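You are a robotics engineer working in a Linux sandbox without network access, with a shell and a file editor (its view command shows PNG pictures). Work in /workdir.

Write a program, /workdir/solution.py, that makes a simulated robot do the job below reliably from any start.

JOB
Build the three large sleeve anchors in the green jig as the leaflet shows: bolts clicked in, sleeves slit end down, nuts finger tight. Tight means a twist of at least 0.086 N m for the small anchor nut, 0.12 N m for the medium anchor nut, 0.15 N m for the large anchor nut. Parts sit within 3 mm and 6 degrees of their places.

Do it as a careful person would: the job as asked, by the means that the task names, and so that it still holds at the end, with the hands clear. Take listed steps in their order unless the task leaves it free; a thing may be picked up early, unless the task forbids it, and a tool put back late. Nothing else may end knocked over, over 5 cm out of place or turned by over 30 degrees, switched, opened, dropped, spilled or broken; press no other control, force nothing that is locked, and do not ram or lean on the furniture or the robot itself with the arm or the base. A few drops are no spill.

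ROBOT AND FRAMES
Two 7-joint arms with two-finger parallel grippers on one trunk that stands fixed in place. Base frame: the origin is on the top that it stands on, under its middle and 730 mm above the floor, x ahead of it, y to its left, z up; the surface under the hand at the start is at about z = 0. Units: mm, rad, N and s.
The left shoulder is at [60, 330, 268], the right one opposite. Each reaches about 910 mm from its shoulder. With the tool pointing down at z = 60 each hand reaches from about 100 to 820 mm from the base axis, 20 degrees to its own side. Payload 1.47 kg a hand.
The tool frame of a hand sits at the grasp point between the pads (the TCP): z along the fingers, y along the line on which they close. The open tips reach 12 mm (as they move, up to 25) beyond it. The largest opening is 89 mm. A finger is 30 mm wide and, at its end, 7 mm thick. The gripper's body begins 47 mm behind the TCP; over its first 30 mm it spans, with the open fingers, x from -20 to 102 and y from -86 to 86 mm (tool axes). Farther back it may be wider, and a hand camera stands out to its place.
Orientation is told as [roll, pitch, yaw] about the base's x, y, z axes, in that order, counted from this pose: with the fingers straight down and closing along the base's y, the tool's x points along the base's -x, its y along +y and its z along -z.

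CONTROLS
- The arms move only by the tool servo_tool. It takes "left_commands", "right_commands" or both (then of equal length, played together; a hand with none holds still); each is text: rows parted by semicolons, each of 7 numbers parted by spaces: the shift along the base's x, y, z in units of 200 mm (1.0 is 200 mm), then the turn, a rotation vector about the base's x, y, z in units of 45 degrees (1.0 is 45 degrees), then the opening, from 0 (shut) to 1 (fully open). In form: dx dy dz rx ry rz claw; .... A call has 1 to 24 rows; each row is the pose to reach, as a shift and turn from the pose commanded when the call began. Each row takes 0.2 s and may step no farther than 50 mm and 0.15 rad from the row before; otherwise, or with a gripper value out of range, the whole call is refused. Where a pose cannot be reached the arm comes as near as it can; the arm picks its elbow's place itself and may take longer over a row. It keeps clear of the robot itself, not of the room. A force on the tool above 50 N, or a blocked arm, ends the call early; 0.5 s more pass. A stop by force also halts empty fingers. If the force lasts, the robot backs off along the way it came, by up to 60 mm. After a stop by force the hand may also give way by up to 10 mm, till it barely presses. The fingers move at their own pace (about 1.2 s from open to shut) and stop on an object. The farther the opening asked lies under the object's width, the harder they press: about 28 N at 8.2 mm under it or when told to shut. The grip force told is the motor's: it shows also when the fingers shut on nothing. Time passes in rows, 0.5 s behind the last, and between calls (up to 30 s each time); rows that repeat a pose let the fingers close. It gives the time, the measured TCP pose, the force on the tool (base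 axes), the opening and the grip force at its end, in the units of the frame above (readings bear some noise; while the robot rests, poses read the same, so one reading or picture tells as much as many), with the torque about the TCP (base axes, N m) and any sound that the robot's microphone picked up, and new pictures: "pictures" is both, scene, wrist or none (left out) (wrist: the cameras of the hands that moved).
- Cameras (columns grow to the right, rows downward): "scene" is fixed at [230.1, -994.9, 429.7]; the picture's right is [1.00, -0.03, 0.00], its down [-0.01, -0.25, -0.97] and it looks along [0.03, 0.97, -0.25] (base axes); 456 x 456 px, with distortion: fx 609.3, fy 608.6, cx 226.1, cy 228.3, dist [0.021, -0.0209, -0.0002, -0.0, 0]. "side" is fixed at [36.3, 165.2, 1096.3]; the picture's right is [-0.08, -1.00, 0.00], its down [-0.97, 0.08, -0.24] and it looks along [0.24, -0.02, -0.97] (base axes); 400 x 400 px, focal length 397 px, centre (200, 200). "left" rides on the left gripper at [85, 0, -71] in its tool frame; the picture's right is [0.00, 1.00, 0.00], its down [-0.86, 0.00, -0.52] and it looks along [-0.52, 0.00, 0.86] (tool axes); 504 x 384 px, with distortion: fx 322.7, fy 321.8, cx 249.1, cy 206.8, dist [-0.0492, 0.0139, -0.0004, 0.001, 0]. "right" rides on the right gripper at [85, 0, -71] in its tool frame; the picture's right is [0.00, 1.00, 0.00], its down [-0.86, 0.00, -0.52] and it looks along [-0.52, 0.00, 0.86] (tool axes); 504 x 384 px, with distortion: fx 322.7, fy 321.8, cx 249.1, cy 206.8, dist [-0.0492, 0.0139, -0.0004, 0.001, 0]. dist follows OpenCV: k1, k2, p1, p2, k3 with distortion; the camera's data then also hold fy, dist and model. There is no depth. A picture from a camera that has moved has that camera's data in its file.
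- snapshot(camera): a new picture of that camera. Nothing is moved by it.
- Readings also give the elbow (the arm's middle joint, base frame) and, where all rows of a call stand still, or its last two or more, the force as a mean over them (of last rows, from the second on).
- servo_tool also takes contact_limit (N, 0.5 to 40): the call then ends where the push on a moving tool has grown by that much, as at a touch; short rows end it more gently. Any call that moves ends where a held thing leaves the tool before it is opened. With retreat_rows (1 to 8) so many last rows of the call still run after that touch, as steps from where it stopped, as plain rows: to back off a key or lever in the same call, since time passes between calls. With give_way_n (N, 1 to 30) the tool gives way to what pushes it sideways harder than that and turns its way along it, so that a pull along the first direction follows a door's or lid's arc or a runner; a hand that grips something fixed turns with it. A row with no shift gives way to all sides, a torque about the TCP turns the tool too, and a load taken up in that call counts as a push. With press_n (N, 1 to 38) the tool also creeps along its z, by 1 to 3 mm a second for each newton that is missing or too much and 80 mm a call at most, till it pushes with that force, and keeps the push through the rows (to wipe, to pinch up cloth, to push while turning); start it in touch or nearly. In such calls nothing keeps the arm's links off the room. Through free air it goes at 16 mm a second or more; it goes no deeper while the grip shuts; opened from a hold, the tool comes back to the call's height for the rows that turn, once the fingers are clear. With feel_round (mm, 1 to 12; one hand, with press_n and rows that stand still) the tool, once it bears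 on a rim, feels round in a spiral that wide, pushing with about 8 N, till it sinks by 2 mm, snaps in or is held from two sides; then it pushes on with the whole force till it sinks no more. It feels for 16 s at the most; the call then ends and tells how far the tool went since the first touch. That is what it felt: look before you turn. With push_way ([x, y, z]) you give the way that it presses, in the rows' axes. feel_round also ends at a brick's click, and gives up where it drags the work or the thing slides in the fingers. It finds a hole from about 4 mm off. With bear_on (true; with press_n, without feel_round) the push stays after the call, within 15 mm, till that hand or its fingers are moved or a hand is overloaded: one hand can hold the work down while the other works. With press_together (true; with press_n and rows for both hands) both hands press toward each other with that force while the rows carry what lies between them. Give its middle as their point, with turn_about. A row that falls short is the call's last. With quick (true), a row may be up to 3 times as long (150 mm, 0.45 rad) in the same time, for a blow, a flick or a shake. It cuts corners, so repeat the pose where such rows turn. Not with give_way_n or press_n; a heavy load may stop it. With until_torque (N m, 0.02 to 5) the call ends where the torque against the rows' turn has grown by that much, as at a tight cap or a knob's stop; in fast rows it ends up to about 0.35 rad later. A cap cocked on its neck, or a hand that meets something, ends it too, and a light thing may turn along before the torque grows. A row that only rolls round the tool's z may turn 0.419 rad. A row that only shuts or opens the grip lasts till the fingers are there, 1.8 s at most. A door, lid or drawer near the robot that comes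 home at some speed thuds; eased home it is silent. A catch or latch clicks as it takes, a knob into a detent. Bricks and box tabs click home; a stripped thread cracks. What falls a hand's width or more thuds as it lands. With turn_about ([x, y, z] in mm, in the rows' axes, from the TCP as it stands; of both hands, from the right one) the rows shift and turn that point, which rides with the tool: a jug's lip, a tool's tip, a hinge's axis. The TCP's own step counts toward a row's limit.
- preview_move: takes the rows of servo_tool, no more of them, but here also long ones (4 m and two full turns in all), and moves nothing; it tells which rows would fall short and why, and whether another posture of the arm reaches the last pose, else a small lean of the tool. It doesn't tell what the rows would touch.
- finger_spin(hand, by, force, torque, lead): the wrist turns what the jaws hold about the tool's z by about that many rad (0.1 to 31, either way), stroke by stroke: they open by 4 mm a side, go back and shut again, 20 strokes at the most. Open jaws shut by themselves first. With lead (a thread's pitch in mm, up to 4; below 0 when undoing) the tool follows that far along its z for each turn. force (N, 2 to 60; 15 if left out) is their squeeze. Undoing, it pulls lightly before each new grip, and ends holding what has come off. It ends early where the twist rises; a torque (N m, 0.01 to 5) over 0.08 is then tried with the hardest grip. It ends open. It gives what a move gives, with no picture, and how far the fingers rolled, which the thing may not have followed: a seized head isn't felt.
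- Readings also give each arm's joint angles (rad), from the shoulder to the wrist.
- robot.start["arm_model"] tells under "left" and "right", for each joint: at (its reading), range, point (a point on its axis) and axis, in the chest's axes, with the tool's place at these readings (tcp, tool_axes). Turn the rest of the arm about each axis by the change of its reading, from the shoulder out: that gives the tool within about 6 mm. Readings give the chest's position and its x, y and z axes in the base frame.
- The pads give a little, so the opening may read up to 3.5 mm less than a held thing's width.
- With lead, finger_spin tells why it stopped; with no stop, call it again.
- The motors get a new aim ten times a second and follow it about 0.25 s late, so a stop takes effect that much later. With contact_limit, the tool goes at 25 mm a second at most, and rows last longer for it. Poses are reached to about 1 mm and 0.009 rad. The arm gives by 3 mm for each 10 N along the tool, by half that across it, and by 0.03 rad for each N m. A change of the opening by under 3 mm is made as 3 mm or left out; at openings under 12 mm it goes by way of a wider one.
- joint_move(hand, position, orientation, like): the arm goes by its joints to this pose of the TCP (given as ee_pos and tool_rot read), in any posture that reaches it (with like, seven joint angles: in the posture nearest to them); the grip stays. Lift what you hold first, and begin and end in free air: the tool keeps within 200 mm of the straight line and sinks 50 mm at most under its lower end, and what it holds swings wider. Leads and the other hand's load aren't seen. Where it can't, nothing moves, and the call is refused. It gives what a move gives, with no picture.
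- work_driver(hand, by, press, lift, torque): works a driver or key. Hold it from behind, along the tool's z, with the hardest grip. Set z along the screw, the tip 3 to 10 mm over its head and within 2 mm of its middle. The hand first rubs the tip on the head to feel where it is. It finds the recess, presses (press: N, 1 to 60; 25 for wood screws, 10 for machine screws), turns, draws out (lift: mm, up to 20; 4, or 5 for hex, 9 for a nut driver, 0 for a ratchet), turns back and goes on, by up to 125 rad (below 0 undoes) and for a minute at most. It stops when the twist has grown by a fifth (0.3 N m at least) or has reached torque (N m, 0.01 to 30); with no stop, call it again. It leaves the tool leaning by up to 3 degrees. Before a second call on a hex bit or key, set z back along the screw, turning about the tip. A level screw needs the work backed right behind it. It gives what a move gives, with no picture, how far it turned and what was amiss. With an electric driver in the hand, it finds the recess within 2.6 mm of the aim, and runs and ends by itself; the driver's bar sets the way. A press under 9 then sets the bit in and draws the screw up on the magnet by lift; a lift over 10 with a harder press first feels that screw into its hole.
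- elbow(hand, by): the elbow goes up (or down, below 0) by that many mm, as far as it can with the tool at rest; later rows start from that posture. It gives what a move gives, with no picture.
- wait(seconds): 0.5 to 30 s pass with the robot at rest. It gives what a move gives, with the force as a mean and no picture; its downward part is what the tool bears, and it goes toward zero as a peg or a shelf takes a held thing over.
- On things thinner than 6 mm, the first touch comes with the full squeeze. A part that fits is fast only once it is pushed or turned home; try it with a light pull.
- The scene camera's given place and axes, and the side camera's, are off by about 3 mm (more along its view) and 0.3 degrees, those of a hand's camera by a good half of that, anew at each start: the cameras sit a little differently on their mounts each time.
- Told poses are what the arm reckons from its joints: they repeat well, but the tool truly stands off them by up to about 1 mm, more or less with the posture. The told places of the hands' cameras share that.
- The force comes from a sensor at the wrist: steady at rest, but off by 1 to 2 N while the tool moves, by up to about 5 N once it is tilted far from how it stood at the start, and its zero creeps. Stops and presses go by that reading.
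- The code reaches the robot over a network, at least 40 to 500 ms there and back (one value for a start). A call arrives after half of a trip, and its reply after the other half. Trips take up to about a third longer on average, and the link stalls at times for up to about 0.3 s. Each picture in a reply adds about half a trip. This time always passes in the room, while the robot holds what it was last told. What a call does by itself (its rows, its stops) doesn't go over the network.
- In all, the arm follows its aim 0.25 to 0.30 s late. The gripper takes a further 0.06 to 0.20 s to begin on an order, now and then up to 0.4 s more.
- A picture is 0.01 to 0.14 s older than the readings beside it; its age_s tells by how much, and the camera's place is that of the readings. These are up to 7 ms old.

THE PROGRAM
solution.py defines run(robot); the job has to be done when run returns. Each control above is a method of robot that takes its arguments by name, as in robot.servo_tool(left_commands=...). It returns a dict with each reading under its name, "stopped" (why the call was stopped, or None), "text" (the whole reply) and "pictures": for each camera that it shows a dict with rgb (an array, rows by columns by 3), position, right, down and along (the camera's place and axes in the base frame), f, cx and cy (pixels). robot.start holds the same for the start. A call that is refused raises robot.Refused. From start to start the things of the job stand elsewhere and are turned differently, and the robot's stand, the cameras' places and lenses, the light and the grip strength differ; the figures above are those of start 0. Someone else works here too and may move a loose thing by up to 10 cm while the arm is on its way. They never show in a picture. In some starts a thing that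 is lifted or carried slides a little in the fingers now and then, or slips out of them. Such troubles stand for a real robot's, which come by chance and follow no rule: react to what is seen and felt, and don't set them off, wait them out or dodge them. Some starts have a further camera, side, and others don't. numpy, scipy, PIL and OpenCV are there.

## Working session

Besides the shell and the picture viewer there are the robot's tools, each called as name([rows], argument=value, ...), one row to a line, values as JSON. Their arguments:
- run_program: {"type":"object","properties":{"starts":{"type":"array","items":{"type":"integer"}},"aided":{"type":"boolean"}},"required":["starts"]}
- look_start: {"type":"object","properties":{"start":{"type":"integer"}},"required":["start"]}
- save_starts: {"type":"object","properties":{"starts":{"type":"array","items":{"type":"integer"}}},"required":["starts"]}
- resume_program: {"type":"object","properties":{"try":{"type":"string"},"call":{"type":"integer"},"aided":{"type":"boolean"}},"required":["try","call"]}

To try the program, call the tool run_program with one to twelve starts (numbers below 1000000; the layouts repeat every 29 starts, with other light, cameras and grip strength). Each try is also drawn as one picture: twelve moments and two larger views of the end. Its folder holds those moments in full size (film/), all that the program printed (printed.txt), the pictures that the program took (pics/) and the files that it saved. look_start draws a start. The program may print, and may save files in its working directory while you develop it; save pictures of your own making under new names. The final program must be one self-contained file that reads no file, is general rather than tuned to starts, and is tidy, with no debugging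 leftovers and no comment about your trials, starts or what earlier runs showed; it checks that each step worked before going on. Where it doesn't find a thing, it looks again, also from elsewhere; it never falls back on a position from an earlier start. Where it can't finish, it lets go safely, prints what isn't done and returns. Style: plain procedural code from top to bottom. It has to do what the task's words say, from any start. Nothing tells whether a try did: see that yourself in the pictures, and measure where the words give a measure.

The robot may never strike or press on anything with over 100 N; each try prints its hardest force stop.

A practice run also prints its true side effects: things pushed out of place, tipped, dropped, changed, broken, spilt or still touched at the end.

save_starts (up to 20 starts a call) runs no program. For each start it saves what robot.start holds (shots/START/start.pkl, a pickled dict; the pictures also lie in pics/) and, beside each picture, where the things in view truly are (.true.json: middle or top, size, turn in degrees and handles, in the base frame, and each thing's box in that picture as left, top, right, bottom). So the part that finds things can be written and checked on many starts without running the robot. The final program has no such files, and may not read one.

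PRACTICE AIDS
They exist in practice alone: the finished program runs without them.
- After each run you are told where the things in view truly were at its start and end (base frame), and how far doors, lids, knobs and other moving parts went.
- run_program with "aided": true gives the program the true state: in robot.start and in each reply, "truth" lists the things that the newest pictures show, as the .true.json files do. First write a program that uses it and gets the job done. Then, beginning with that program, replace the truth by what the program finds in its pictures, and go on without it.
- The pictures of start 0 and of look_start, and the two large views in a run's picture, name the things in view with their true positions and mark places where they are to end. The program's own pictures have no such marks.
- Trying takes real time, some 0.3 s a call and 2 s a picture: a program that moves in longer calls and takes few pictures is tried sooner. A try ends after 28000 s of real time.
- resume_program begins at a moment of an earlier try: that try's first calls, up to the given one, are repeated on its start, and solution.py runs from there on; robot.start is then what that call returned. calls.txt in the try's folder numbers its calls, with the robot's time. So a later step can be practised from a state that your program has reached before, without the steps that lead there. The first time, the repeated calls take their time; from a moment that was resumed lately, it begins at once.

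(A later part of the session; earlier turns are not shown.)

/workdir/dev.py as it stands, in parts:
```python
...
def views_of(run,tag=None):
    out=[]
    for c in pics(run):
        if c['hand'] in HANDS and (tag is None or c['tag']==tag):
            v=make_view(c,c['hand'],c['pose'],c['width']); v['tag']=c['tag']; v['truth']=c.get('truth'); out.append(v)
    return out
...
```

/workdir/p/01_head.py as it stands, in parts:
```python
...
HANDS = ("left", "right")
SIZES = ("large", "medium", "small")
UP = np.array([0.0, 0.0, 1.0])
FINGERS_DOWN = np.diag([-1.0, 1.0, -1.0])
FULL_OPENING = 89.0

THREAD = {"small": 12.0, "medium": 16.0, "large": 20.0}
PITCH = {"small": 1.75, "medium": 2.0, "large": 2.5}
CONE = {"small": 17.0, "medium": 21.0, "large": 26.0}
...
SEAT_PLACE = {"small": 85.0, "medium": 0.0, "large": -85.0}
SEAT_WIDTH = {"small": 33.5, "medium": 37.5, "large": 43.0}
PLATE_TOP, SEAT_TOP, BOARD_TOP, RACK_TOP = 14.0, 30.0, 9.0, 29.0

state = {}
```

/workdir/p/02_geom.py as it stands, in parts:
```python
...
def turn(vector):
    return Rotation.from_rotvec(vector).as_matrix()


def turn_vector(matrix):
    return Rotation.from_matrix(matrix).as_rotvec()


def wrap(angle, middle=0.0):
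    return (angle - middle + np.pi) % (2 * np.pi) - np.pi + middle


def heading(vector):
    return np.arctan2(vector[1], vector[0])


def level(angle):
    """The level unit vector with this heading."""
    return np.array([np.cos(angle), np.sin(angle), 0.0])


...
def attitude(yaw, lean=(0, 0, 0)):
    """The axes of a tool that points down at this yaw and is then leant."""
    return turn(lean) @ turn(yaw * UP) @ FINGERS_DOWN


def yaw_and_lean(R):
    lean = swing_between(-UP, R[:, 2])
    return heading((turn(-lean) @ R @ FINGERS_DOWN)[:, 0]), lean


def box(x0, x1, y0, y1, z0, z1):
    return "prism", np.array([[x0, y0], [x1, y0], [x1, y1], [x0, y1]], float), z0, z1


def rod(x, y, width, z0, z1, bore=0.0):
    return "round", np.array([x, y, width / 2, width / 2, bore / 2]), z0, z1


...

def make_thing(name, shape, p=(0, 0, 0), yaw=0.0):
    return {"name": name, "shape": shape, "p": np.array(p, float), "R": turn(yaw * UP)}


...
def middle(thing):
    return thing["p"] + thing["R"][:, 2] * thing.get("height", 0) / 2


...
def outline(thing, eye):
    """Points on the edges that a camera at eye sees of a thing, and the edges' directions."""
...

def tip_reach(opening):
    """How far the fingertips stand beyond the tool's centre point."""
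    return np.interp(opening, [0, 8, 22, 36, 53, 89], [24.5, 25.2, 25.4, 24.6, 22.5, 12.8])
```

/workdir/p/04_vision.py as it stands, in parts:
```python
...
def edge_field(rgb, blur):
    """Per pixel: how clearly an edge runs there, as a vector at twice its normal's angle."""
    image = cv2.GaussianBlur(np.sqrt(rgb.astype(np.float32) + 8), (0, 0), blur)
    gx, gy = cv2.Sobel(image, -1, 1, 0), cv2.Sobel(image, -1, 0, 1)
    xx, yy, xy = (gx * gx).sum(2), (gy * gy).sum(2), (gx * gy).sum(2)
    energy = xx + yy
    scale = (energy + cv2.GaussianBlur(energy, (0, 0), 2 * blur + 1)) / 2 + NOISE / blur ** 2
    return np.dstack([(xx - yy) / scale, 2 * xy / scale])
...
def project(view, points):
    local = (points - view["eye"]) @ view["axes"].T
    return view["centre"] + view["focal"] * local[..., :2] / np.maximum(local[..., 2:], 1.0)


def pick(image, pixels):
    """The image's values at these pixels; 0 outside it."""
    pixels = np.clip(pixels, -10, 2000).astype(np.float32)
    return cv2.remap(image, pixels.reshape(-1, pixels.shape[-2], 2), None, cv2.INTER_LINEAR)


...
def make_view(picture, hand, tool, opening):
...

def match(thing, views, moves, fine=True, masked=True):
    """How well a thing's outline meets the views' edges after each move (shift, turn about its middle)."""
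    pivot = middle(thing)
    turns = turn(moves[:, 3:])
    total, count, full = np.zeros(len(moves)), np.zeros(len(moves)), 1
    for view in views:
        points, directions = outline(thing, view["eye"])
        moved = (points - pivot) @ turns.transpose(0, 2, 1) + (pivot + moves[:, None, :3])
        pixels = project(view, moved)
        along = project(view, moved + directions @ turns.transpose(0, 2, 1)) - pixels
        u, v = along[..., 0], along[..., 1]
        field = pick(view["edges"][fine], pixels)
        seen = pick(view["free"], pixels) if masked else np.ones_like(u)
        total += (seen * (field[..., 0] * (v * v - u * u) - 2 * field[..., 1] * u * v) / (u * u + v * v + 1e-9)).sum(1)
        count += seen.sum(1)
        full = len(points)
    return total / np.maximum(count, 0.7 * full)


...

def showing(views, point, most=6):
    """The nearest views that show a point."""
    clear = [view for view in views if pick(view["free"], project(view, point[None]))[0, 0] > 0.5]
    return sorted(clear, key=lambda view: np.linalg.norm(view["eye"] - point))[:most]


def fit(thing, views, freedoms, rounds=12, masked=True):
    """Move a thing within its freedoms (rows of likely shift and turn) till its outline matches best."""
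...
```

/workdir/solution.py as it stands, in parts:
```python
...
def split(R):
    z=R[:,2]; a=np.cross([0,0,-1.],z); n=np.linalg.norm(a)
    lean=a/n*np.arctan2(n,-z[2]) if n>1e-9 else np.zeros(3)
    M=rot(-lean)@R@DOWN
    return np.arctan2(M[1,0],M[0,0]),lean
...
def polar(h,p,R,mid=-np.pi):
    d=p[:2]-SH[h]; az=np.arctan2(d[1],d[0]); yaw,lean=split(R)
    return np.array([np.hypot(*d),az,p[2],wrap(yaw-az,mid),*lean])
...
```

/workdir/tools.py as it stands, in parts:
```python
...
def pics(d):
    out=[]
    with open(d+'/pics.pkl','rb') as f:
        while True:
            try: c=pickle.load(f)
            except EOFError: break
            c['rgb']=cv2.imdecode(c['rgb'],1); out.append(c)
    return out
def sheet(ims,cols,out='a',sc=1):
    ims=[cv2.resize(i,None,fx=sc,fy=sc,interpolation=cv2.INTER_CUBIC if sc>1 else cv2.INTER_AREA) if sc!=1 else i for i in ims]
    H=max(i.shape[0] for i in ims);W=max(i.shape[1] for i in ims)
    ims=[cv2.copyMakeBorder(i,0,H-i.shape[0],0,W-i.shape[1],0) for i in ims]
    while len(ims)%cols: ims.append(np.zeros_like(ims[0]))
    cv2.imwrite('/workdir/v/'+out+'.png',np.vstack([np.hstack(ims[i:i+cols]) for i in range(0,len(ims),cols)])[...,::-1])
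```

View /workdir/v/a.png

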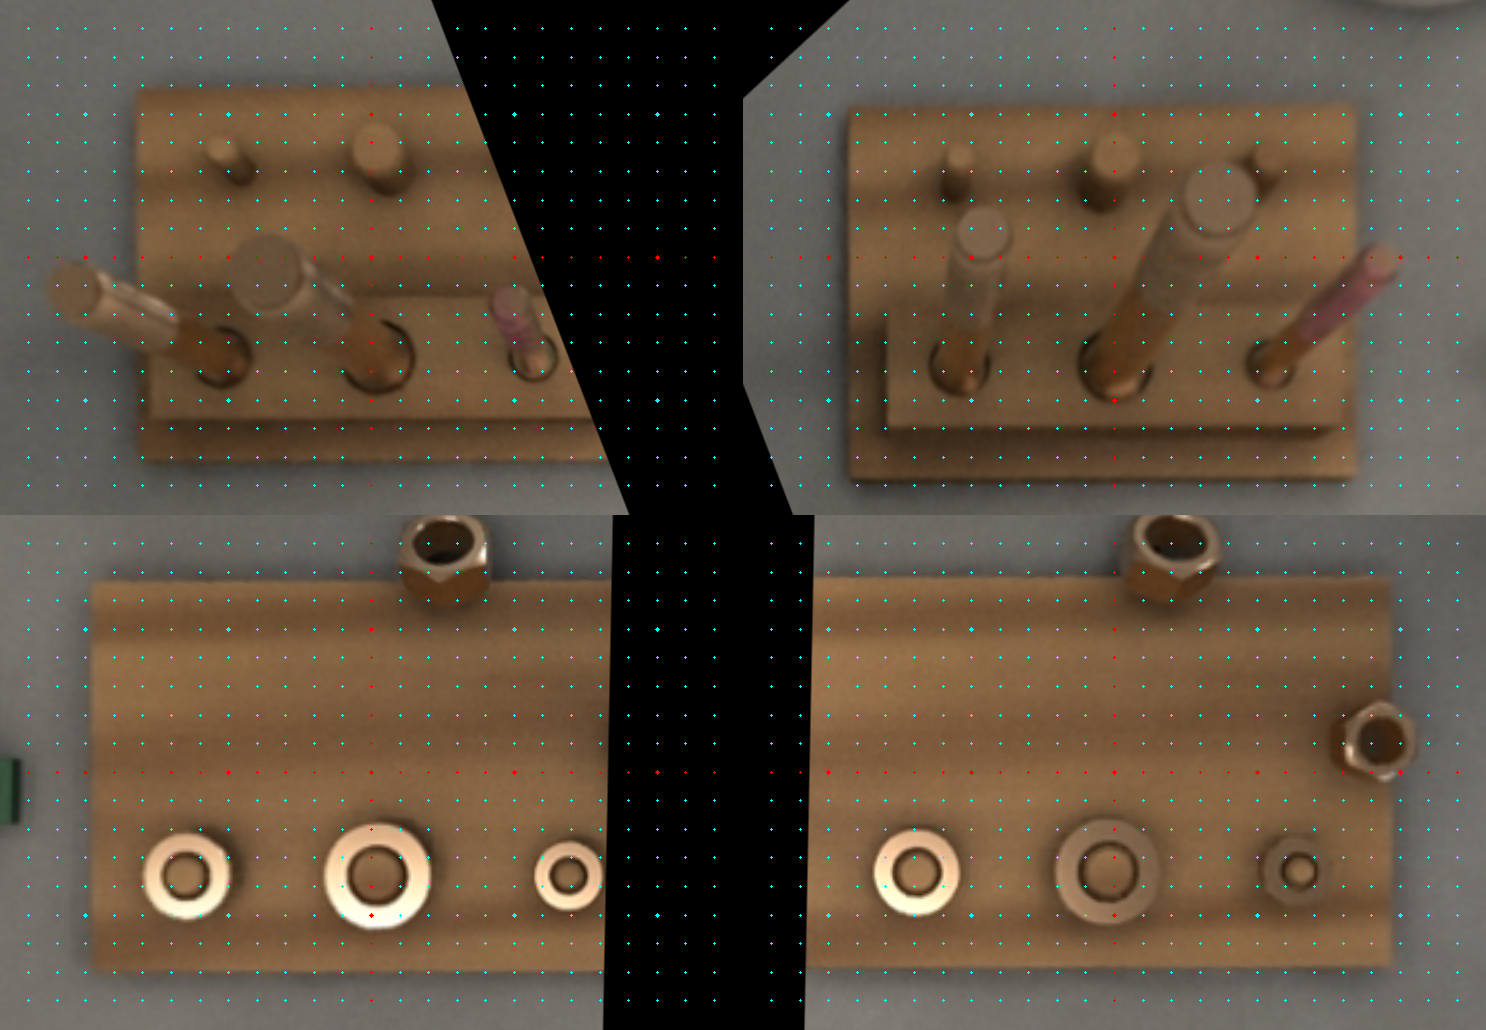

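```bash
cd /workdir/p && python3 - <<'EOF'
s=open('02_geom.py').read()
s=s.replace('''def make_thing(''','''def jig_shape():
    return [box(-32, 32, -120, 120, 0, PLATE_TOP)] + [
        rod(0, SEAT_PLACE[size], SEAT_WIDTH[size], PLATE_TOP, SEAT_TOP, CONE[size] + 4) for size in SIZES]


def board_shape(kind):
    """The board that holds the bolts in a rack, or the one that holds the washers on pegs."""
    places = [(ROW_PLACE[size] * ROW_STEP[kind], THREAD[size]) for size in SIZES]
    if kind == "washer":
        return [box(-105, 105, -70, 70, 0, BOARD_TOP)] + [rod(x, ROW_SIDE, width, 20, 22) for x, width in places]
    return [box(-95, 95, -70, 70, 0, BOARD_TOP), box(-79, 79, 13, 57, BOARD_TOP, RACK_TOP)] + [
        rod(x, -ROW_SIDE, width - 3, BOARD_TOP, RACK_TOP) for x, width in places]


def make_thing(''')
s=s.replace('''def tip_reach(''','''def leaflet_at(p, yaw):
    """The leaflet's sloping face; p is the middle of its foot."""
    leaflet = make_thing("leaflet", [box(-210, 210, 0, 305, -2, 0)], p, yaw)
    return dict(leaflet, R=leaflet["R"] @ turn([np.radians(60), 0, 0]))


def tip_reach(''')
open('02_geom.py','w').write(s)
s=open('01_head.py').read()
s=s.replace('''PLATE_TOP, SEAT''','''ROW_PLACE = {"small": 1, "medium": -1, "large": 0}
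ROW_STEP = {"bolt": 55.0, "washer": 66.0}
ROW_SIDE = 35.0
PLATE_TOP, SEAT''')
s=s.replace('''FULL_OPENING = 89.0
''','''FULL_OPENING = 89.0
SHOULDER = {"left": np.array([60.0, 330.0, 268.0]), "right": np.array([60.0, -330.0, 268.0])}
''')
open('01_head.py','w').write(s)
EOF
cat > 03_motion.py <<'EOF'
# ---------------------------------------------------------------- moving

def act(control, **arguments):
    """Call a control and keep its readings."""
    state["reply"] = getattr(state["robot"], control)(**arguments)
    return state["reply"]


def reading(hand, name):
    return np.array(state["reply"][f"{hand}_{name}"], float)


def tool_pose(hand):
    return reading(hand, "ee_pos"), Rotation.from_euler("xyz", reading(hand, "tool_rot")).as_matrix() @ FINGERS_DOWN


def rows_for(hand, poses):
    p0, R0 = tool_pose(hand)
    claw = state["opening"][hand] / FULL_OPENING
    rows = [[*(p - p0) / 200, *turn_vector(R @ R0.T) / (np.pi / 4), claw] for p, R in poses]
    return {f"{hand}_commands": "; ".join(" ".join(f"{value:.5f}" for value in row) for row in rows)}


def follow(hand, poses, **options):
    """Take the tool through these poses; tell whether it came to the last."""
    for first in range(0, len(poses), 24):
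        batch = poses[first:first + 24]
        reply = act("servo_tool", **rows_for(hand, batch), **options)
        p, R = tool_pose(hand)
        if reply["stopped"] or np.linalg.norm(p - batch[-1][0]) > 4 or np.linalg.norm(turn_vector(R @ batch[-1][1].T)) > 0.03:
            return False
    return True


def straight(start, end, step=44.0):
    (p0, R0), (p1, R1) = start, end
    twist = turn_vector(R1 @ R0.T)
    count = int(np.ceil(max(np.linalg.norm(p1 - p0) / step, np.linalg.norm(twist) / 0.115, 1)))
    return [(p0 + (p1 - p0) * k / count, turn(twist * k / count) @ R0) for k in range(1, count + 1)]


def go_straight(hand, p, R=None, step=44.0, **options):
    start = tool_pose(hand)
    return follow(hand, straight(start, (p, start[1] if R is None else R), step), **options)


def set_opening(hand, opening):
    state["opening"][hand] = float(np.clip(opening, 0, FULL_OPENING))
    follow(hand, [tool_pose(hand)])
    return float(reading(hand, "grip_width"))


def to_polar(hand, p, R):
    """Radius and bearing from the shoulder, height, wrist roll (0 is the middle of its range) and lean."""
    out = p - SHOULDER[hand]
    yaw, lean = yaw_and_lean(R)
    return np.array([np.hypot(*out[:2]), heading(out), p[2], wrap(yaw - heading(out) - np.pi), *lean[:2]])


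def from_polar(hand, polar):
    radius, bearing, z, roll = polar[:4]
    p = SHOULDER[hand] * (1, 1, 0) + radius * level(bearing) + z * UP
    return p, attitude(roll + bearing + np.pi, (*polar[4:], 0))


def sweep(hand, corners):
    """Poses along a path that runs evenly between these polar poses."""
    poses = []
    for a, b in zip(corners, corners[1:]):
        change = b - a
        length = np.linalg.norm([change[0], change[1] * max(a[0], b[0]), change[2]])
        angle = np.linalg.norm([change[1] + change[3], *change[4:]])
        count = int(np.ceil(max(length / 44, angle / 0.115) - 0.02))
        poses += [from_polar(hand, a + change * k / count) for k in range(1, count + 1)]
    return poses or [from_polar(hand, corners[-1])]


def wrist_and_elbow(hand, p, R):
    """Where the arm's joints stand for this pose of the tool, and how far the arm is stretched."""
    shoulder, along = SHOULDER[hand], R[:, 2]
    behind = p - 247 * along
    out = level(heading(behind - shoulder))
    offset = out - (out @ along) * along
    wrist = behind - 76 * offset / np.linalg.norm(offset)
    reach, rise = (wrist - shoulder) @ out, wrist[2] - shoulder[2]
    span = np.hypot(reach, rise)
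    slope = np.arctan2(rise, reach) + np.arccos(np.clip((298 ** 2 + span ** 2 - 351 ** 2) / (596 * span), -1, 1))
    return wrist, shoulder + 298 * (np.cos(slope) * out + np.sin(slope) * UP), span if reach > 30 else 0.0


def in_reach(hand, p, R):
    span = wrist_and_elbow(hand, p, R)[2]
    return 75 < span < 640 and abs(to_polar(hand, p, R)[3]) < 2.8


def preview(hand, poses):
    """Ask the robot whether the arm can go through these poses."""
    some = poses[::-(len(poses) // 24 + 1)][::-1]
    return "every row is in reach" in state["robot"].preview_move(**rows_for(hand, some))["text"]


EOF
cat > 05_search.py <<'EOF'
# ---------------------------------------------------------------- finding things

def top_view(views, area, z, grain):
    """The edges of all views, laid on the level plane at height z. Edges at that height add up."""
    x, y = np.meshgrid(np.arange(area[0], area[1], grain), np.arange(area[2], area[3], grain))
    points = np.dstack([x, y, np.full_like(x, z)]).astype(np.float32)
    total, weights = np.zeros((*x.shape, 2), np.float32), np.full(x.shape, 1e-3, np.float32)
    for view in views:
        rough = points[::8, ::8]
        rows, columns = np.nonzero(pick(view["free"], project(view, rough)) * (abs(rough - view["eye"]).max(-1) < 700))
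        if len(rows):
            window = np.s_[max(rows.min() - 1, 0) * 8:rows.max() * 8 + 8, max(columns.min() - 1, 0) * 8:columns.max() * 8 + 8]
            pixels = project(view, points[window])
            weight = pick(view["free"], pixels) * (300 / np.linalg.norm(points[window] - view["eye"], axis=-1)) ** 3
            total[window] += weight[..., None] * edge_field(pick(view["rgb"], pixels), 1.0)
            weights[window] += weight
    return total / (weights + 0.2)[..., None]


def candidates(rests, views, area, grain, most):
    """The likeliest places in an area for a thing in one of these rests (a thing at the origin, its edges' height)."""
    found = []
    for thing, z in rests:
        key = (tuple(map(id, views)), tuple(area), round(z / 2), grain)
        if key not in state["top_views"]:
            state["top_views"][key] = top_view(views, area, 2.0 * round(z / 2), grain)
        points, directions = outline(thing, np.array([0.0, 0.0, 1e5]))
        near = abs(points[:, 2] - z) < 3 + 0.3 * thing.get("width", 0)
        cells, normals = np.round(points[near, :2] / grain).astype(int), 2 * heading(directions[near].T) + np.pi
        half = abs(cells).max()
        scores = 0
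        for channel, value in enumerate((np.cos(normals), np.sin(normals))):
            kernel = np.zeros((2 * half + 1, 2 * half + 1), np.float32)
            np.add.at(kernel, (cells[:, 1] + half, cells[:, 0] + half), value / near.sum())
            scores += cv2.filter2D(state["top_views"][key][..., channel], -1, kernel, borderType=cv2.BORDER_CONSTANT)
        rows, columns = np.nonzero((scores >= cv2.dilate(scores, np.ones((9, 9)))) & (scores > 0.1))
        for i in np.argsort(-scores[rows, columns])[:most]:
            shift = np.array([area[0] + columns[i] * grain, area[2] + rows[i] * grain, 0])
            found.append(dict(thing, p=thing["p"] + shift, score=scores[rows[i], columns[i]]))
    kept = []
    for thing in sorted(found, key=lambda thing: -thing["score"]):
        if sum(np.linalg.norm(middle(thing) - middle(other)) < 12 for other in kept) < 2:
            kept.append(thing)
    return kept[:most]


def best_fit(things, views, freedoms):
    fits = [fit(thing, showing(views, middle(thing), 8, 60), freedoms) for thing in things]
    return max(fits, key=lambda thing: thing["score"], default={"score": 0.0})


def find_jig(views):
    rests = [(make_thing("jig", jig_shape(), yaw=np.radians(yaw + flip)), SEAT_TOP)
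             for yaw in range(-8, 9, 2) for flip in (0, 180)]
    return best_fit(candidates(rests, views, (150, 450, -450, 600), 2.0, 6), views, np.diag([3, 3, 0, 0, 0, 0.02]))


EOF
python3 - <<'EOF'
s=open('04_vision.py').read()
s=s.replace('''def showing(views, point, most=6):
    """The nearest views that show a point."""
    clear = [view for view in views if pick(view["free"], project(view, point[None]))[0, 0] > 0.5]
''','''def showing(views, point, most=6, radius=0.0):
    """The nearest views that show a point, or some of a level circle round it."""
    ring = point + radius * np.array([level(angle) for angle in range(6)])
    clear = [view for view in views if pick(view["free"], project(view, ring)).mean() > 0.4]
''')
s=s.replace('''def match(''','''def look(hand):
    picture = state["robot"].snapshot(camera=hand)["pictures"][hand]
    return make_view(picture, hand, tool_pose(hand), float(reading(hand, "grip_width")))


def match(''')
open('04_vision.py','w').write(s)
EOF
cat > ../hooks.py <<'EOF'
import pickle, time
_log=open('log.txt','w')
def log(*a):
    _log.write(' '.join(str(np.round(x,2).tolist() if isinstance(x,(np.ndarray,np.floating,float)) else x) for x in a)+'\n'); _log.flush()
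_act=act
def act(control,**kw):
    r=_act(control,**kw); h=kw.get('hand') or ('left' if 'left_commands' in kw else 'right' if 'right_commands' in kw else state.get('active') or 'left')
    state['calls']=state.get('calls',0)+1
    ex=[l[:260].split('; the commanded')[0].replace('the force on the tool changed by as much as was asked','touch') for l in r['text'].split('\n') if not l.startswith(('left_','right_','chest','t:','left joints','right joints','stops so far','left joint','right joint'))]
    log('  #%d'%state['calls'],control[:6],h[0],{k:(round(v,2) if isinstance(v,float) else v) for k,v in kw.items() if 'commands' not in k and k!='hand'} or '','t',r['t'],r[h+'_ee_pos'],r[h+'_tool_rot'],'F',r[h+'_contact_force'],'T',r[h+'_wrist_torque'],'w',r[h+'_grip_width'],r[h+'_gripper_force'],*ex)
    return r
_preview=preview
def preview(hand,poses):
    state['calls']=state.get('calls',0)+1
    some = poses[::-(len(poses) // 24 + 1)][::-1]
    t=state["robot"].preview_move(**rows_for(hand, some))["text"]
    if "every row is in reach" not in t: log('  preview',hand,len(some),poses[-1][0],t[:300])
    return "every row is in reach" in t
def look(hand):
    state['calls']=state.get('calls',0)+1
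    r=state['robot'].snapshot(camera=hand); p=r['pictures'][hand]; q=dict(p); q['rgb']=cv2.imencode('.png',p['rgb'])[1]
    state['npic']=state.get('npic',-1)+1
    q.update(tag=state.get('tag'),hand=hand,truth=r.get('truth'),pose=tool_pose(hand),width=float(reading(hand,'grip_width')),joints=state['reply'][hand+'_joint angles'],elbow=state['reply'][hand+'_elbow'],mount=state['mount'][hand])
    with open('pics.pkl','ab') as f: pickle.dump(q,f)
    log('  pic',state['npic'],state.get('tag'))
    v=make_view(p,hand,tool_pose(hand),float(reading(hand,'grip_width'))); v['truth']=r.get('truth'); return v
EOF
cat > ../ex.py <<'EOF'
def swing(hand,p,R):
    a=to_polar(hand,*tool_pose(hand)); b=to_polar(hand,np.array(p,float),R)
    P=sweep(hand,[a,b]); ok=follow(hand,P+P[-1:])
    w,e,sp=wrist_and_elbow(hand,*tool_pose(hand)); log('swing',ok,'elbow',e,state['reply'][hand+'_elbow'],sp,state['reply'][hand+'_joint angles'])
def park(hand): swing(hand,*from_polar(hand,np.array([400,0,720,0,0,-1.0])))
def run(robot):
    state.update(robot=robot,reply=robot.start,opening={h:0.0 for h in HANDS},mount={h:np.zeros(6) for h in HANDS},top_views={})
    views=[]; state['tag']='high'
    for h,sg in (('left',1),('right',-1)):
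        p,R=tool_pose(h); go_straight(h,np.array([*p[:2],400]))
        swing(h,[310,330*sg,420],attitude(-sg*np.pi/2)); views.append(look(h)); park(h)
    jig=find_jig(views); log('jig',jig['p'],heading(jig['R'][:,0]),jig['score']); print('jig',np.round(jig['p']),round(jig['score'],2))
    J=jig['p'][1]
    if jig['score']<0.3: return
    for h in HANDS:
        y=min(J,235) if h=='right' else J
        az=heading(np.array([290,y,0])-SHOULDER[h]); state['tag']='cal'
        swing(h,[290,y,330],attitude(az+np.pi+2.35))
        for roll,z in ((2.35,160),(0.8,200),(-0.8,160),(-2.35,200)):
            swing(h,[290,y,z],attitude(az+np.pi+roll)); look(h)
        state['tag']='survey'
        ys=[y for y in J+np.arange(-420,421,140) if (y>=0)==(h=='left')]
        go_straight(h,np.array([290,y,270]))
        if h=='right': ys=ys[::-1]
        for yaw,yy in ((-np.pi/2,ys),(np.pi/2,ys[::-1])):
            for y in yy:
                R=attitude(yaw); c=to_polar(h,np.array([300,y,270]),R); c[3]=np.clip(c[3],-2.7,2.7)
                swing(h,*from_polar(h,c)); look(h)
        go_straight(h,tool_pose(h)[0]+100*UP); park(h)
EOF
cd .. && cat p/0*.py hooks.py ex.py > solution.py && python3 -c "
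exec(open('solution.py').read().replace(\"open('log.txt','w')\",'None'))
print(from_polar('left',np.array([400,0,720,0,0,-1.0])), wrist_and_elbow('left',*from_polar('left',np.array([400,0,720,0,0,-1.0]))))"
cat > t4.py <<'EOF'
from dev import *
state['top_views']={}
for s in (0,8,15):
    V=views_of(f'runs/010_start{s}','survey'); t=time.time()
    j=find_jig(V[3:9:2]); print(j['p'],heading(j['R'][:,0]),j['score'],time.time()-t)
EOF
python3 t4.py
```

```text
(array([460., 330., 720.]), array([[ 5.40302306e-01, -6.61679489e-17,  8.41470985e-01],
       [-1.22464680e-16, -1.00000000e+00,  0.00000000e+00],
       [ 8.41470985e-01, -1.03050475e-16, -5.40302306e-01]])) (array([211.09369151, 330.        , 789.5028747 ]), array([-43.19903198, 330.        , 547.56029725]), np.float64(542.9498613478229))
[ 316.39644355 -125.29412255    0.        ] -0.15519022241927807 0.25707951482712205 0.42391276359558105
[ 395.6869782  -113.29195956    0.        ] 3.0332838071601045 0.252698602463294 0.8057897090911865
[ 310.63745535 -446.98711718    0.        ] -0.06709180589500886 0.2605432861793776 0.9276854991912842
```

```bash
cd /workdir && sed -i 's/V\[3:9:2\]/V[4:10:2]/' t4.py && python3 t4.py
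```

```text
[291.55481165 219.93025593   0.        ] -0.001049642457582194 0.8224519656953059 0.9368393421173096
[290.02035708 220.55071093   0.        ] -0.0004170279911801729 0.8148269331829854 0.929896354675293
[287.33463128 320.48558696   0.        ] -0.002969806938054554 0.799780978740075 0.7577650547027588
```

run_program(starts=[0,2,13])

```text
start 0: the program ran to its end; ended at 148 s after 66 calls; force stops 0; side effects: none; picture: runs/011_start0/film.png
truly, at the start (base frame, mm): small slit sleeve middle [268.0, 355.0, 29.0], turned -162.0 degrees; small anchor washer middle [316.0, -128.0, 19.0], turned -91.0 degrees; medium slit sleeve middle [407.0, 328.0, 35.0], turned 20.0 degrees; medium anchor washer middle [319.0, 4.0, 19.0], turned -91.0 degrees; large slit sleeve middle [442.0, 209.0, 41.0], turned 33.0 degrees; large anchor washer middle [318.0, -62.0, 19.0], turned -91.0 degrees; small cone bolt middle [232.0, 468.0, 54.0], turned -69.0 degrees; small anchor nut middle [375.0, 284.0, 5.0], turned -15.0 degrees; medium cone bolt middle [193.0, 570.0, 62.0], turned -69.0 degrees; medium anchor nut middle [271.0, -156.0, 15.0], turned 85.0 degrees; large cone bolt middle [213.0, 519.0, 69.0], turned -69.0 degrees; large anchor nut middle [206.0, -83.0, 15.0], turned 90.0 degrees; nut and washer board middle [283.0, -62.0, 11.0], turned -91.0 degrees; sleeve anchor leaflet middle [586.0, 272.0, 133.0], turned -88.0 degrees; bolt and sleeve board middle [180.0, 507.0, 15.0], turned -69.0 degrees
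truly, at the end (base frame, mm): small slit sleeve middle [268.0, 355.0, 29.0], turned -162.0 degrees; small anchor washer middle [316.0, -128.0, 19.0], turned -91.0 degrees; medium slit sleeve middle [407.0, 328.0, 35.0], turned 20.0 degrees; medium anchor washer middle [319.0, 4.0, 19.0], turned -91.0 degrees; large slit sleeve middle [442.0, 209.0, 41.0], turned 33.0 degrees; large anchor washer middle [318.0, -62.0, 19.0], turned -91.0 degrees; small cone bolt middle [232.0, 468.0, 54.0], turned -69.0 degrees; small anchor nut middle [375.0, 284.0, 5.0], turned -15.0 degrees; medium cone bolt middle [193.0, 570.0, 62.0], turned -69.0 degrees; medium anchor nut middle [271.0, -156.0, 15.0], turned 85.0 degrees; large cone bolt middle [213.0, 519.0, 69.0], turned -69.0 degrees; large anchor nut middle [206.0, -83.0, 15.0], turned 90.0 degrees
jig [292. 220.   0.] 0.86

start 2: the program ran to its end; ended at 139 s after 66 calls; force stops 0; side effects: none; picture: runs/011_start2/film.png
truly, at the start (base frame, mm): small slit sleeve middle [97.0, 189.0, 29.0], turned 144.0 degrees; small anchor washer middle [263.0, -444.0, 19.0], turned -94.0 degrees; medium slit sleeve middle [188.0, 282.0, 35.0], turned -31.0 degrees; medium anchor washer middle [273.0, -312.0, 19.0], turned -94.0 degrees; large slit sleeve middle [190.0, 16.0, 41.0], turned -128.0 degrees; large anchor washer middle [268.0, -378.0, 19.0], turned -94.0 degrees; small cone bolt middle [344.0, 133.0, 54.0], turned -93.0 degrees; small anchor nut middle [150.0, -535.0, 5.0], turned 98.0 degrees; medium cone bolt middle [349.0, 243.0, 62.0], turned -93.0 degrees; medium anchor nut middle [228.0, -259.0, 11.0], turned -90.0 degrees; large cone bolt middle [346.0, 188.0, 69.0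], turned -93.0 degrees; large anchor nut middle [174.0, -79.0, 8.0], turned 6.0 degrees; sleeve anchor leaflet middle [518.0, 51.0, 133.0], turned -87.0 degrees; bolt and sleeve board middle [311.0, 190.0, 15.0], turned -93.0 degrees; nut and washer board middle [233.0, -375.0, 11.0], turned -94.0 degrees
truly, at the end (base frame, mm): small slit sleeve middle [97.0, 189.0, 29.0], turned 144.0 degrees; small anchor washer middle [263.0, -444.0, 19.0], turned -94.0 degrees; medium slit sleeve middle [188.0, 282.0, 35.0], turned -31.0 degrees; medium anchor washer middle [273.0, -312.0, 19.0], turned -94.0 degrees; large slit sleeve middle [190.0, 16.0, 41.0], turned -128.0 degrees; large anchor washer middle [268.0, -378.0, 19.0], turned -94.0 degrees; small cone bolt middle [344.0, 133.0, 54.0], turned -93.0 degrees; small anchor nut middle [150.0, -535.0, 5.0], turned 98.0 degrees; medium cone bolt middle [349.0, 243.0, 62.0], turned -93.0 degrees; medium anchor nut middle [228.0, -259.0, 11.0], turned -90.0 degrees; large cone bolt middle [346.0, 188.0, 69.0], turned -93.0 degrees; large anchor nut middle [174.0, -79.0, 8.0], turned 6.0 degrees; bolt and sleeve board middle [311.0, 190.0, 15.0], turned -93.0 degrees; sleeve anchor leaflet middle [518.0, 51.0, 133.0], turned -87.0 degrees
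jig [292. -77.   0.] 0.67

start 13: the program ran to its end; ended at 131 s after 66 calls; force stops 0; side effects: none; picture: runs/011_start13/film.png
truly, at the start (base frame, mm): small slit sleeve middle [427.0, 174.0, 29.0], turned 65.0 degrees; small anchor washer middle [407.0, -459.0, 19.0], turned -78.0 degrees; medium slit sleeve middle [287.0, 338.0, 35.0], turned -12.0 degrees; medium anchor washer middle [380.0, -329.0, 19.0], turned -78.0 degrees; large slit sleeve middle [329.0, 195.0, 12.0], turned 77.0 degrees; large anchor washer middle [394.0, -394.0, 19.0], turned -78.0 degrees; small cone bolt middle [211.0, 80.0, 54.0], turned -105.0 degrees; small anchor nut middle [412.0, -119.0, 5.0], turned 74.0 degrees; medium cone bolt middle [240.0, 186.0, 62.0], turned -105.0 degrees; medium anchor nut middle [428.0, -328.0, 11.0], turned -118.0 degrees; large cone bolt middle [225.0, 133.0, 69.0], turned -105.0 degrees; large anchor nut middle [169.0, -382.0, 8.0], turned -169.0 degrees; sleeve anchor leaflet middle [574.0, -78.0, 133.0], turned -89.0 degrees; nut and washer board middle [359.0, -401.0, 11.0], turned -78.0 degrees; bolt and sleeve board middle [192.0, 142.0, 15.0], turned -105.0 degrees
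truly, at the end (base frame, mm): small slit sleeve middle [427.0, 174.0, 29.0], turned 65.0 degrees; small anchor washer middle [407.0, -459.0, 19.0], turned -78.0 degrees; medium slit sleeve middle [287.0, 338.0, 35.0], turned -12.0 degrees; medium anchor washer middle [380.0, -329.0, 19.0], turned -78.0 degrees; large slit sleeve middle [329.0, 195.0, 12.0], turned 77.0 degrees; large anchor washer middle [394.0, -394.0, 19.0], turned -78.0 degrees; small cone bolt middle [211.0, 80.0, 54.0], turned -105.0 degrees; small anchor nut middle [412.0, -119.0, 5.0], turned 74.0 degrees; medium cone bolt middle [240.0, 186.0, 62.0], turned -105.0 degrees; medium anchor nut middle [428.0, -328.0, 11.0], turned -118.0 degrees; large cone bolt middle [225.0, 133.0, 69.0], turned -105.0 degrees; large anchor nut middle [169.0, -382.0, 8.0], turned -169.0 degrees; bolt and sleeve board middle [192.0, 142.0, 15.0], turned -105.0 degrees; sleeve anchor leaflet middle [574.0, -78.0, 133.0], turned -89.0 degrees
jig [290. -82.   0.] 0.68
```

```bash
cd /workdir && grep -E "swing" runs/011_start2/log.txt | cut -c1-150 | head -32; grep -E "#" runs/011_start*/log.txt | grep -E "reach|stopped|short" | head; python3 -c "
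from dev import *
P=[c for c in pics('runs/011_start2')]
for c in P[:12]:
    p,R=c['pose']; print(c['tag'],np.round((c['position']-p)@R,2),np.round(np.array([c['right'],c['along']])@R,4).ravel())
sheet([c['rgb'][::-1,::-1].copy() for c in P[:2]+P[2:6]],3)
"
```

```text
swing True elbow [-89.35, 330.27, 525.87] [-78.1, 249.0, 519.0] 433.92 [-0.452, -0.738, 0.241, 2.079, 0.168, 1.78, 1.33]
swing True elbow [-42.6, 330.11, 547.78] [-41.9, 326.1, 547.9] 543.66 [-0.028, -0.529, 0.014, 1.559, 0.017, 1.114, -0.01]
swing True elbow [-87.28, -329.6, 527.06] [-87.1, -314.0, 527.1] 435.48 [-0.093, -0.696, 0.049, 2.077, 0.035, 1.763, 1.52]
swing True elbow [-43.61, -329.66, 547.41] [-38.8, -373.0, 546.2] 542.35 [0.333, -0.545, -0.154, 1.56, -0.236, 1.122, 0.143]
swing True elbow [80.57, 293.69, 563.06] [39.9, 268.0, 557.9] 499.87 [-0.375, -0.185, 1.319, 1.785, 0.183, 1.414, 2.204]
swing True elbow [96.59, 265.53, 556.63] [35.0, 228.2, 547.0] 414.94 [-0.824, -0.274, 1.82, 2.152, 0.328, 0.946, 2.103]
swing True elbow [89.04, 278.91, 560.15] [75.8, 272.1, 559.0] 430.41 [-0.901, -0.058, 1.939, 2.1, 0.066, 1.023, 0.747]
swing True elbow [96.63, 265.41, 556.6] [67.9, 248.0, 553.9] 415.91 [-1.08, -0.143, 2.11, 2.155, 0.157, 0.922, -0.918]
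swing True elbow [88.33, 279.97, 560.4] [82.0, 276.1, 560.0] 428.53 [-1.058, -0.033, 2.105, 2.105, 0.038, 1.014, -2.375]
swing True elbow [14.78, 379.71, 558.32] [63.1, 418.0, 551.9] 375.1 [-1.791, 0.454, 2.704, 2.314, -0.192, 1.243, 2.585]
swing False elbow [-13.85, 394.21, 549.47] [32.0, 440.1, 542.9] 352.57 [-1.983, 0.553, 2.777, 2.398, -0.197, 1.269, 2.475]
swing False elbow [-20.23, 394.31, 547.7] [17.1, 435.9, 543.1] 349.07 [-2.096, 0.56, 2.84, 2.414, -0.171, 1.269, 2.407]
swing False elbow [-23.38, 393.57, 546.94] [23.0, 446.0, 539.9] 347.96 [-2.037, 0.581, 2.773, 2.416, -0.213, 1.283, 2.34]
swing False elbow [-22.56, 393.07, 547.3] [24.0, 445.9, 540.1] 348.47 [-2.03, 0.579, 2.768, 2.414, -0.218, 1.283, 2.332]
swing False elbow [-21.07, 392.58, 547.85] [27.0, 446.0, 539.8] 349.19 [-2.011, 0.578, 2.756, 2.41, -0.225, 1.285, 2.304]
swing False elbow [-24.52, 394.4, 546.41] [20.9, 446.0, 538.9] 360.82 [-2.044, 0.586, 2.787, 2.367, -0.241, 1.319, 2.238]
swing True elbow [4.12, -391.19, 554.25] [39.9, -420.0, 550.8] 409.04 [1.19, -0.482, -0.278, 2.183, -0.124, 1.428, -2.224]
swing True elbow [26.89, -366.41, 561.91] [53.0, -389.0, 559.8] 299.82 [1.162, -0.361, -0.323, 2.592, -0.145, 0.901, -2.234]
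swing True elbow [15.87, -379.03, 558.61] [23.0, -385.1, 557.9] 321.46 [0.922, -0.401, -0.079, 2.515, -0.038, 1.028, -0.766]
swing True elbow [26.62, -366.49, 561.87] [16.0, -356.1, 561.0] 299.57 [0.679, -0.347, 0.148, 2.594, 0.072, 0.894, 0.738]
swing True elbow [14.91, -379.82, 558.32] [-20.0, -345.8, 554.0] 320.09 [0.433, -0.435, 0.374, 2.519, 0.178, 1.037, 2.199]
swing True elbow [7.39, -385.29, 556.06] [21.1, -397.8, 555.0] 369.65 [0.965, -0.44, -0.131, 2.339, -0.058, 1.241, -0.709]
swing True elbow [-86.64, -398.92, 518.1] [-46.0, -467.8, 510.0] 312.13 [0.831, -0.792, -0.291, 2.545, -0.208, 1.372, -0.908]
swing True elbow [-124.41, -309.77, 501.21] [-103.0, -485.2, 463.0] 298.62 [0.648, -1.009, -0.503, 2.573, -0.422, 1.52, -1.182]
swing True elbow [-49.65, -253.49, 534.32] [-120.0, -485.1, 447.9] 330.52 [0.557, -1.044, -0.775, 2.429, -0.651, 1.592, -1.484]
swing True elbow [-50.38, -253.07, 533.9] [-84.1, -309.9, 527.9] 329.82 [-0.243, -0.679, -0.284, 2.482, -0.183, 1.323, 1.147]
swing True elbow [-124.62, -310.59, 501.12] [-124.0, -309.0, 501.1] 298.45 [-0.11, -0.85, 0.003, 2.599, 0.002, 1.393, 1.457]
swing True elbow [-86.63, -399.51, 517.94] [-114.2, -321.0, 509.1] 312.86 [0.038, -0.794, 0.298, 2.541, 0.215, 1.375, 1.784]
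swing True elbow [8.69, -383.89, 556.56] [-55.9, -307.9, 541.0] 370.35 [0.068, -0.543, 0.613, 2.325, 0.318, 1.292, 2.091]
swing True elbow [-42.62, -329.4, 547.77] [-39.0, -365.7, 546.0] 543.24 [0.283, -0.538, -0.133, 1.557, -0.195, 1.126, 0.119]
runs/011_start13/log.txt:  #24 servo_ l  t 64.2 [307.1, 119.0, 267.7] [0.004, 0.016, -1.592] F [-0.1, -0.1, -0.2] T [0.02, -0.02, 0.0] w 0.0 22.8 the left forearm leant on something, up to 167 N hardest press of base, trunk or arm so far: 143 N stopped in row 4 (left hand): the arm was blocked (forearm on something outside)
runs/011_start13/log.txt:  #26 servo_ l  t 66.5 [312.0, 131.9, 267.3] [0.004, 0.025, -1.593] F [-0.2, 0.2, -0.3] T [-0.03, -0.03, -0.01] w 0.0 22.9 the left forearm leant on something, up to 65 N hardest press of base, trunk or arm so far: 143 N stopped in row 2 (left hand): the arm was blocked (forearm on something outside)
runs/011_start13/log.txt:  #28 servo_ l  t 68.0 [315.3, 139.4, 266.6] [0.0, 0.027, -1.684] F [-0.3, 0.0, -0.3] T [0.0, -0.04, 0.0] w 0.0 22.7 the left forearm leant on something, up to 38 N hardest press of base, trunk or arm so far: 143 N stopped in row 3 (left hand): the arm was blocked (forearm on something outside)
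runs/011_start13/log.txt:  #30 servo_ l  t 70.1 [315.7, 141.1, 266.1] [-0.002, 0.031, -1.713] F [-0.2, 0.0, -0.1] T [0.0, -0.03, 0.0] w 0.0 23.1 the left forearm leant on something, up to 48 N hardest press of base, trunk or arm so far: 143 N stopped in row 2 (left hand): the arm was blocked (forearm on something outside)
runs/011_start13/log.txt:  #32 servo_ l  t 71.7 [316.8, 138.3, 265.4] [-0.004, 0.033, -1.838] F [-0.2, 0.0, -0.2] T [-0.01, -0.03, 0.0] w 0.0 23.0 the left forearm leant on something, up to 17 N hardest press of base, trunk or arm so far: 143 N stopped in row 3 (left hand): the arm was blocked
runs/011_start13/log.txt:  #34 servo_ l  t 73.9 [317.0, 137.5, 269.5] [-0.004, 0.033, -1.838] F [-0.1, -0.2, -0.1] T [0.02, -0.01, 0.0] w 0.0 22.1 the left forearm leant on something, up to 42 N hardest press of base, trunk or arm so far: 143 N stopped in row 2 (left hand): the arm was blocked (forearm on something outside)
runs/011_start13/log.txt:  #35 servo_ l  t 75.0 [325.3, 142.4, 288.0] [0.035, 0.052, -1.883] F [-0.2, 0.0, 0.0] T [0.0, -0.03, -0.01] w 0.0 22.9 the left forearm leant on something, up to 34 N hardest press of base, trunk or arm so far: 143 N stopped in row 3 (left hand): the arm was blocked (forearm on something outside)
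runs/011_start2/log.txt:  #24 servo_ l  t 67.5 [307.6, 114.4, 268.4] [0.002, -0.003, -1.572] F [0.0, 0.1, 0.0] T [0.0, 0.0, -0.01] w 0.0 22.1 the left forearm leant on something, up to 79 N hardest press of base, trunk or arm so far: 60 N stopped in row 3 (left hand): the arm was blocked (forearm on something outside)
runs/011_start2/log.txt:  #26 servo_ l  t 69.9 [312.5, 128.7, 268.1] [0.003, 0.002, -1.572] F [-0.1, 0.1, 0.1] T [-0.01, -0.01, 0.0] w 0.0 23.2 the left forearm leant on something, up to 52 N hardest press of base, trunk or arm so far: 60 N stopped in row 2 (left hand): the arm was blocked (forearm on something outside)
runs/011_start2/log.txt:  #28 servo_ l  t 71.6 [316.1, 136.2, 268.5] [0.004, 0.003, -1.656] F [0.1, 0.6, 0.3] T [-0.07, 0.01, 0.0] w 0.0 22.5 the left forearm leant on something, up to 35 N hardest press of base, trunk or arm so far: 60 N stopped in row 3 (left hand): the arm was blocked (forearm on something outside)
high [ 85.23  -0.12 -70.19] [-1.600e-03  1.000e+00  3.000e-04 -5.183e-01 -1.000e-03  8.551e-01]
high [ 85.42  -0.92 -70.15] [ 3.000e-04  1.000e+00 -1.100e-03 -5.162e-01  1.000e-03  8.566e-01]
cal [ 8.541e+01  5.000e-02 -7.060e+01] [ 4.0000e-04  1.0001e+00 -9.0000e-04 -5.1870e-01  1.0000e-03  8.5490e-01]
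cal [ 85.28  -0.15 -70.37] [ 4.000e-04  9.999e-01 -1.000e-03 -5.166e-01  1.100e-03  8.562e-01]
cal [ 85.42  -0.21 -70.3 ] [ 1.000e-04  1.000e+00 -2.000e-04 -5.165e-01  3.000e-04  8.563e-01]
cal [ 8.518e+01 -8.000e-02 -7.057e+01] [ 6.000e-04  1.000e+00 -4.000e-04 -5.168e-01  6.000e-04  8.562e-01]
survey [ 84.97  -0.16 -70.47] [-0.0015  1.     -0.001  -0.5168  0.      0.8561]
survey [ 8.499e+01 -6.000e-02 -7.046e+01] [-0.000e+00  1.000e+00 -4.000e-04 -5.175e-01  4.000e-04  8.557e-01]
survey [ 8.544e+01  1.000e-02 -7.023e+01] [-3.000e-04  1.000e+00 -1.000e-03 -5.181e-01  7.000e-04  8.554e-01]
survey [ 84.78  -0.22 -70.45] [ 1.100e-03  1.000e+00 -3.000e-04 -5.169e-01  9.000e-04  8.561e-01]
survey [ 84.96  -0.17 -70.31] [ 7.000e-04  1.000e+00 -1.500e-03 -5.171e-01  1.700e-03  8.559e-01]
survey [ 85.11  -0.14 -70.17] [ 3.000e-04  1.000e+00 -3.000e-04 -5.184e-01  5.000e-04  8.552e-01]
```

View /workdir/runs/011_start2/film.png

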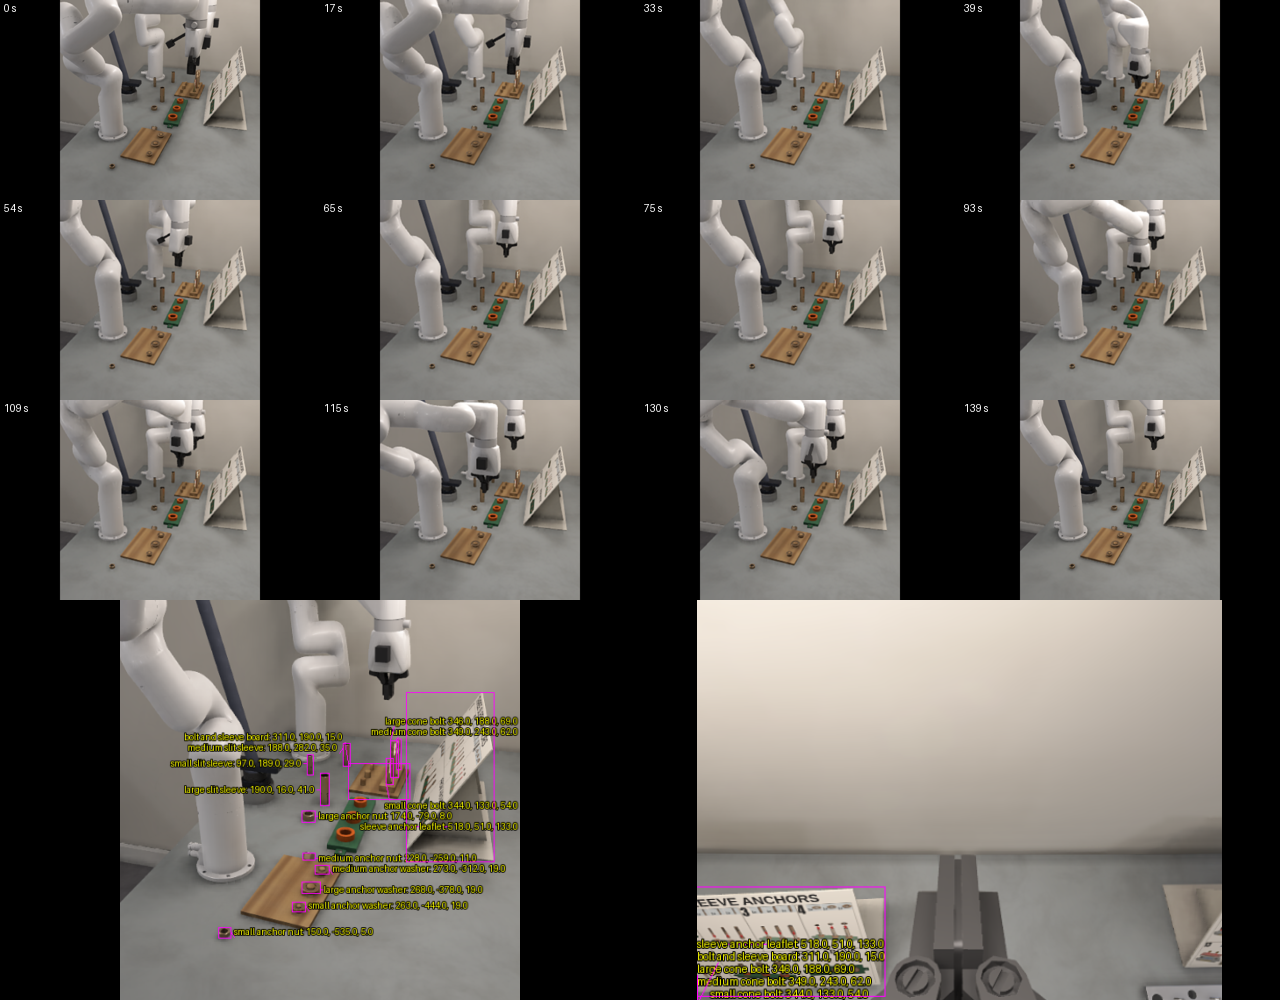

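```bash
cd /workdir && cat > kin.py <<'EOF'
def arm_pose(hand, joints):
    """The tool's pose at these joint angles, and a point on each joint's axis."""
    model = state["arms"][hand]
    R, shift, points, axes = np.eye(3), state["chest"], [], []
    for angle, at, point, axis in zip(joints, model["at"], np.array(model["point"]), np.array(model["axis"])):
        points.append(R @ point + shift)
        axes.append(R @ axis)
        R = R @ turn(axis * (angle - at))
        shift = points[-1] - R @ point
    return R @ model["tcp"] + shift, R @ np.transpose(model["tool_axes"]), np.array(points), np.array(axes)


def posture(hand, p, R):
    """Joint angles for this pose of the tool with the elbow straight up, or None if it is out of reach."""
    mirror = -1 if hand == "left" else 1
    bearing = heading(p - 247 * R[:, 2] - SHOULDER[hand])
    roll = wrap(yaw_and_lean(R)[0] - bearing - np.pi)
    joints = np.array([mirror * bearing, 0, 0, 1.9, 0, 1.3, -mirror * roll])
    used = [0, 1, 3, 4, 5, 6]
    low, high = np.transpose(state["arms"][hand]["range"])
    for _ in range(25):
        at, axes_at, points, axes = arm_pose(hand, joints)
        error = np.append(p - at, 300 * turn_vector(R @ axes_at.T))
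        if np.linalg.norm(error) < 0.5:
            return joints if np.all((low + 0.08 < joints) & (joints < high - 0.03)) else None
        rates = np.hstack([np.cross(axes, at - points), 300 * axes])[used].T
        step = np.linalg.solve(rates.T @ rates + 30 * np.eye(6), rates.T @ error)
        joints[used] += step * min(1, 0.5 / abs(step).max())
    return None
EOF
cat > ex.py <<'EOF'
def jump(hand,p,R):
    p=np.array(p,float); j=posture(hand,p,R); log('posture',j)
    if j is None: return
    try: act('joint_move',hand=hand,position=p.tolist(),orientation=Rotation.from_matrix(R@FINGERS_DOWN).as_euler('xyz').tolist(),like=j.tolist())
    except state['robot'].Refused as e: log('refused',e); return
    log('   got',state['reply'][hand+'_joint angles'],state['reply'][hand+'_elbow'],arm_pose(hand,j)[2][3])
def run(robot):
    state.update(robot=robot,reply=robot.start,opening={h:0.0 for h in HANDS},mount={h:np.zeros(6) for h in HANDS},top_views={},arms=robot.start['arm_model'],chest=np.array(robot.start['chest position']))
    for h,sg in (('left',1),('right',-1)):
        p,R=tool_pose(h); go_straight(h,np.array([*p[:2],400]))
        jump(h,[310,330*sg,420],attitude(-sg*np.pi/2)); act('wait',seconds=0.5); act('wait',seconds=0.5)
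        jump(h,*from_polar(h,np.array([400,0,720,0,0,-1.0])))
    h='left'
    jump(h,[290,-80,300],attitude(1.0))
    jump(h,[290,-80,200],attitude(3.0)); act('wait',seconds=0.5); act('wait',seconds=0.5)
    jump(h,[290,-80,200],attitude(3.0))
    jump(h,[300,60,270],attitude(-np.pi/2))
    jump(h,[300,200,270],attitude(-np.pi/2))
    jump(h,[300,340,270],attitude(-np.pi/2))
    jump(h,[300,340,270],attitude(np.pi/2))
    jump(h,[290,-80,270],attitude(np.pi/2,[0.7,0,0]))
    jump(h,[290,-80,270],attitude(np.pi/2,[-0.7,0,0]))
    jump(h,[290,-80,270],attitude(np.pi,[0,0.7,0]))
EOF
cat p/0*.py kin.py hooks.py ex.py > solution.py
```

```text
(no output)
```

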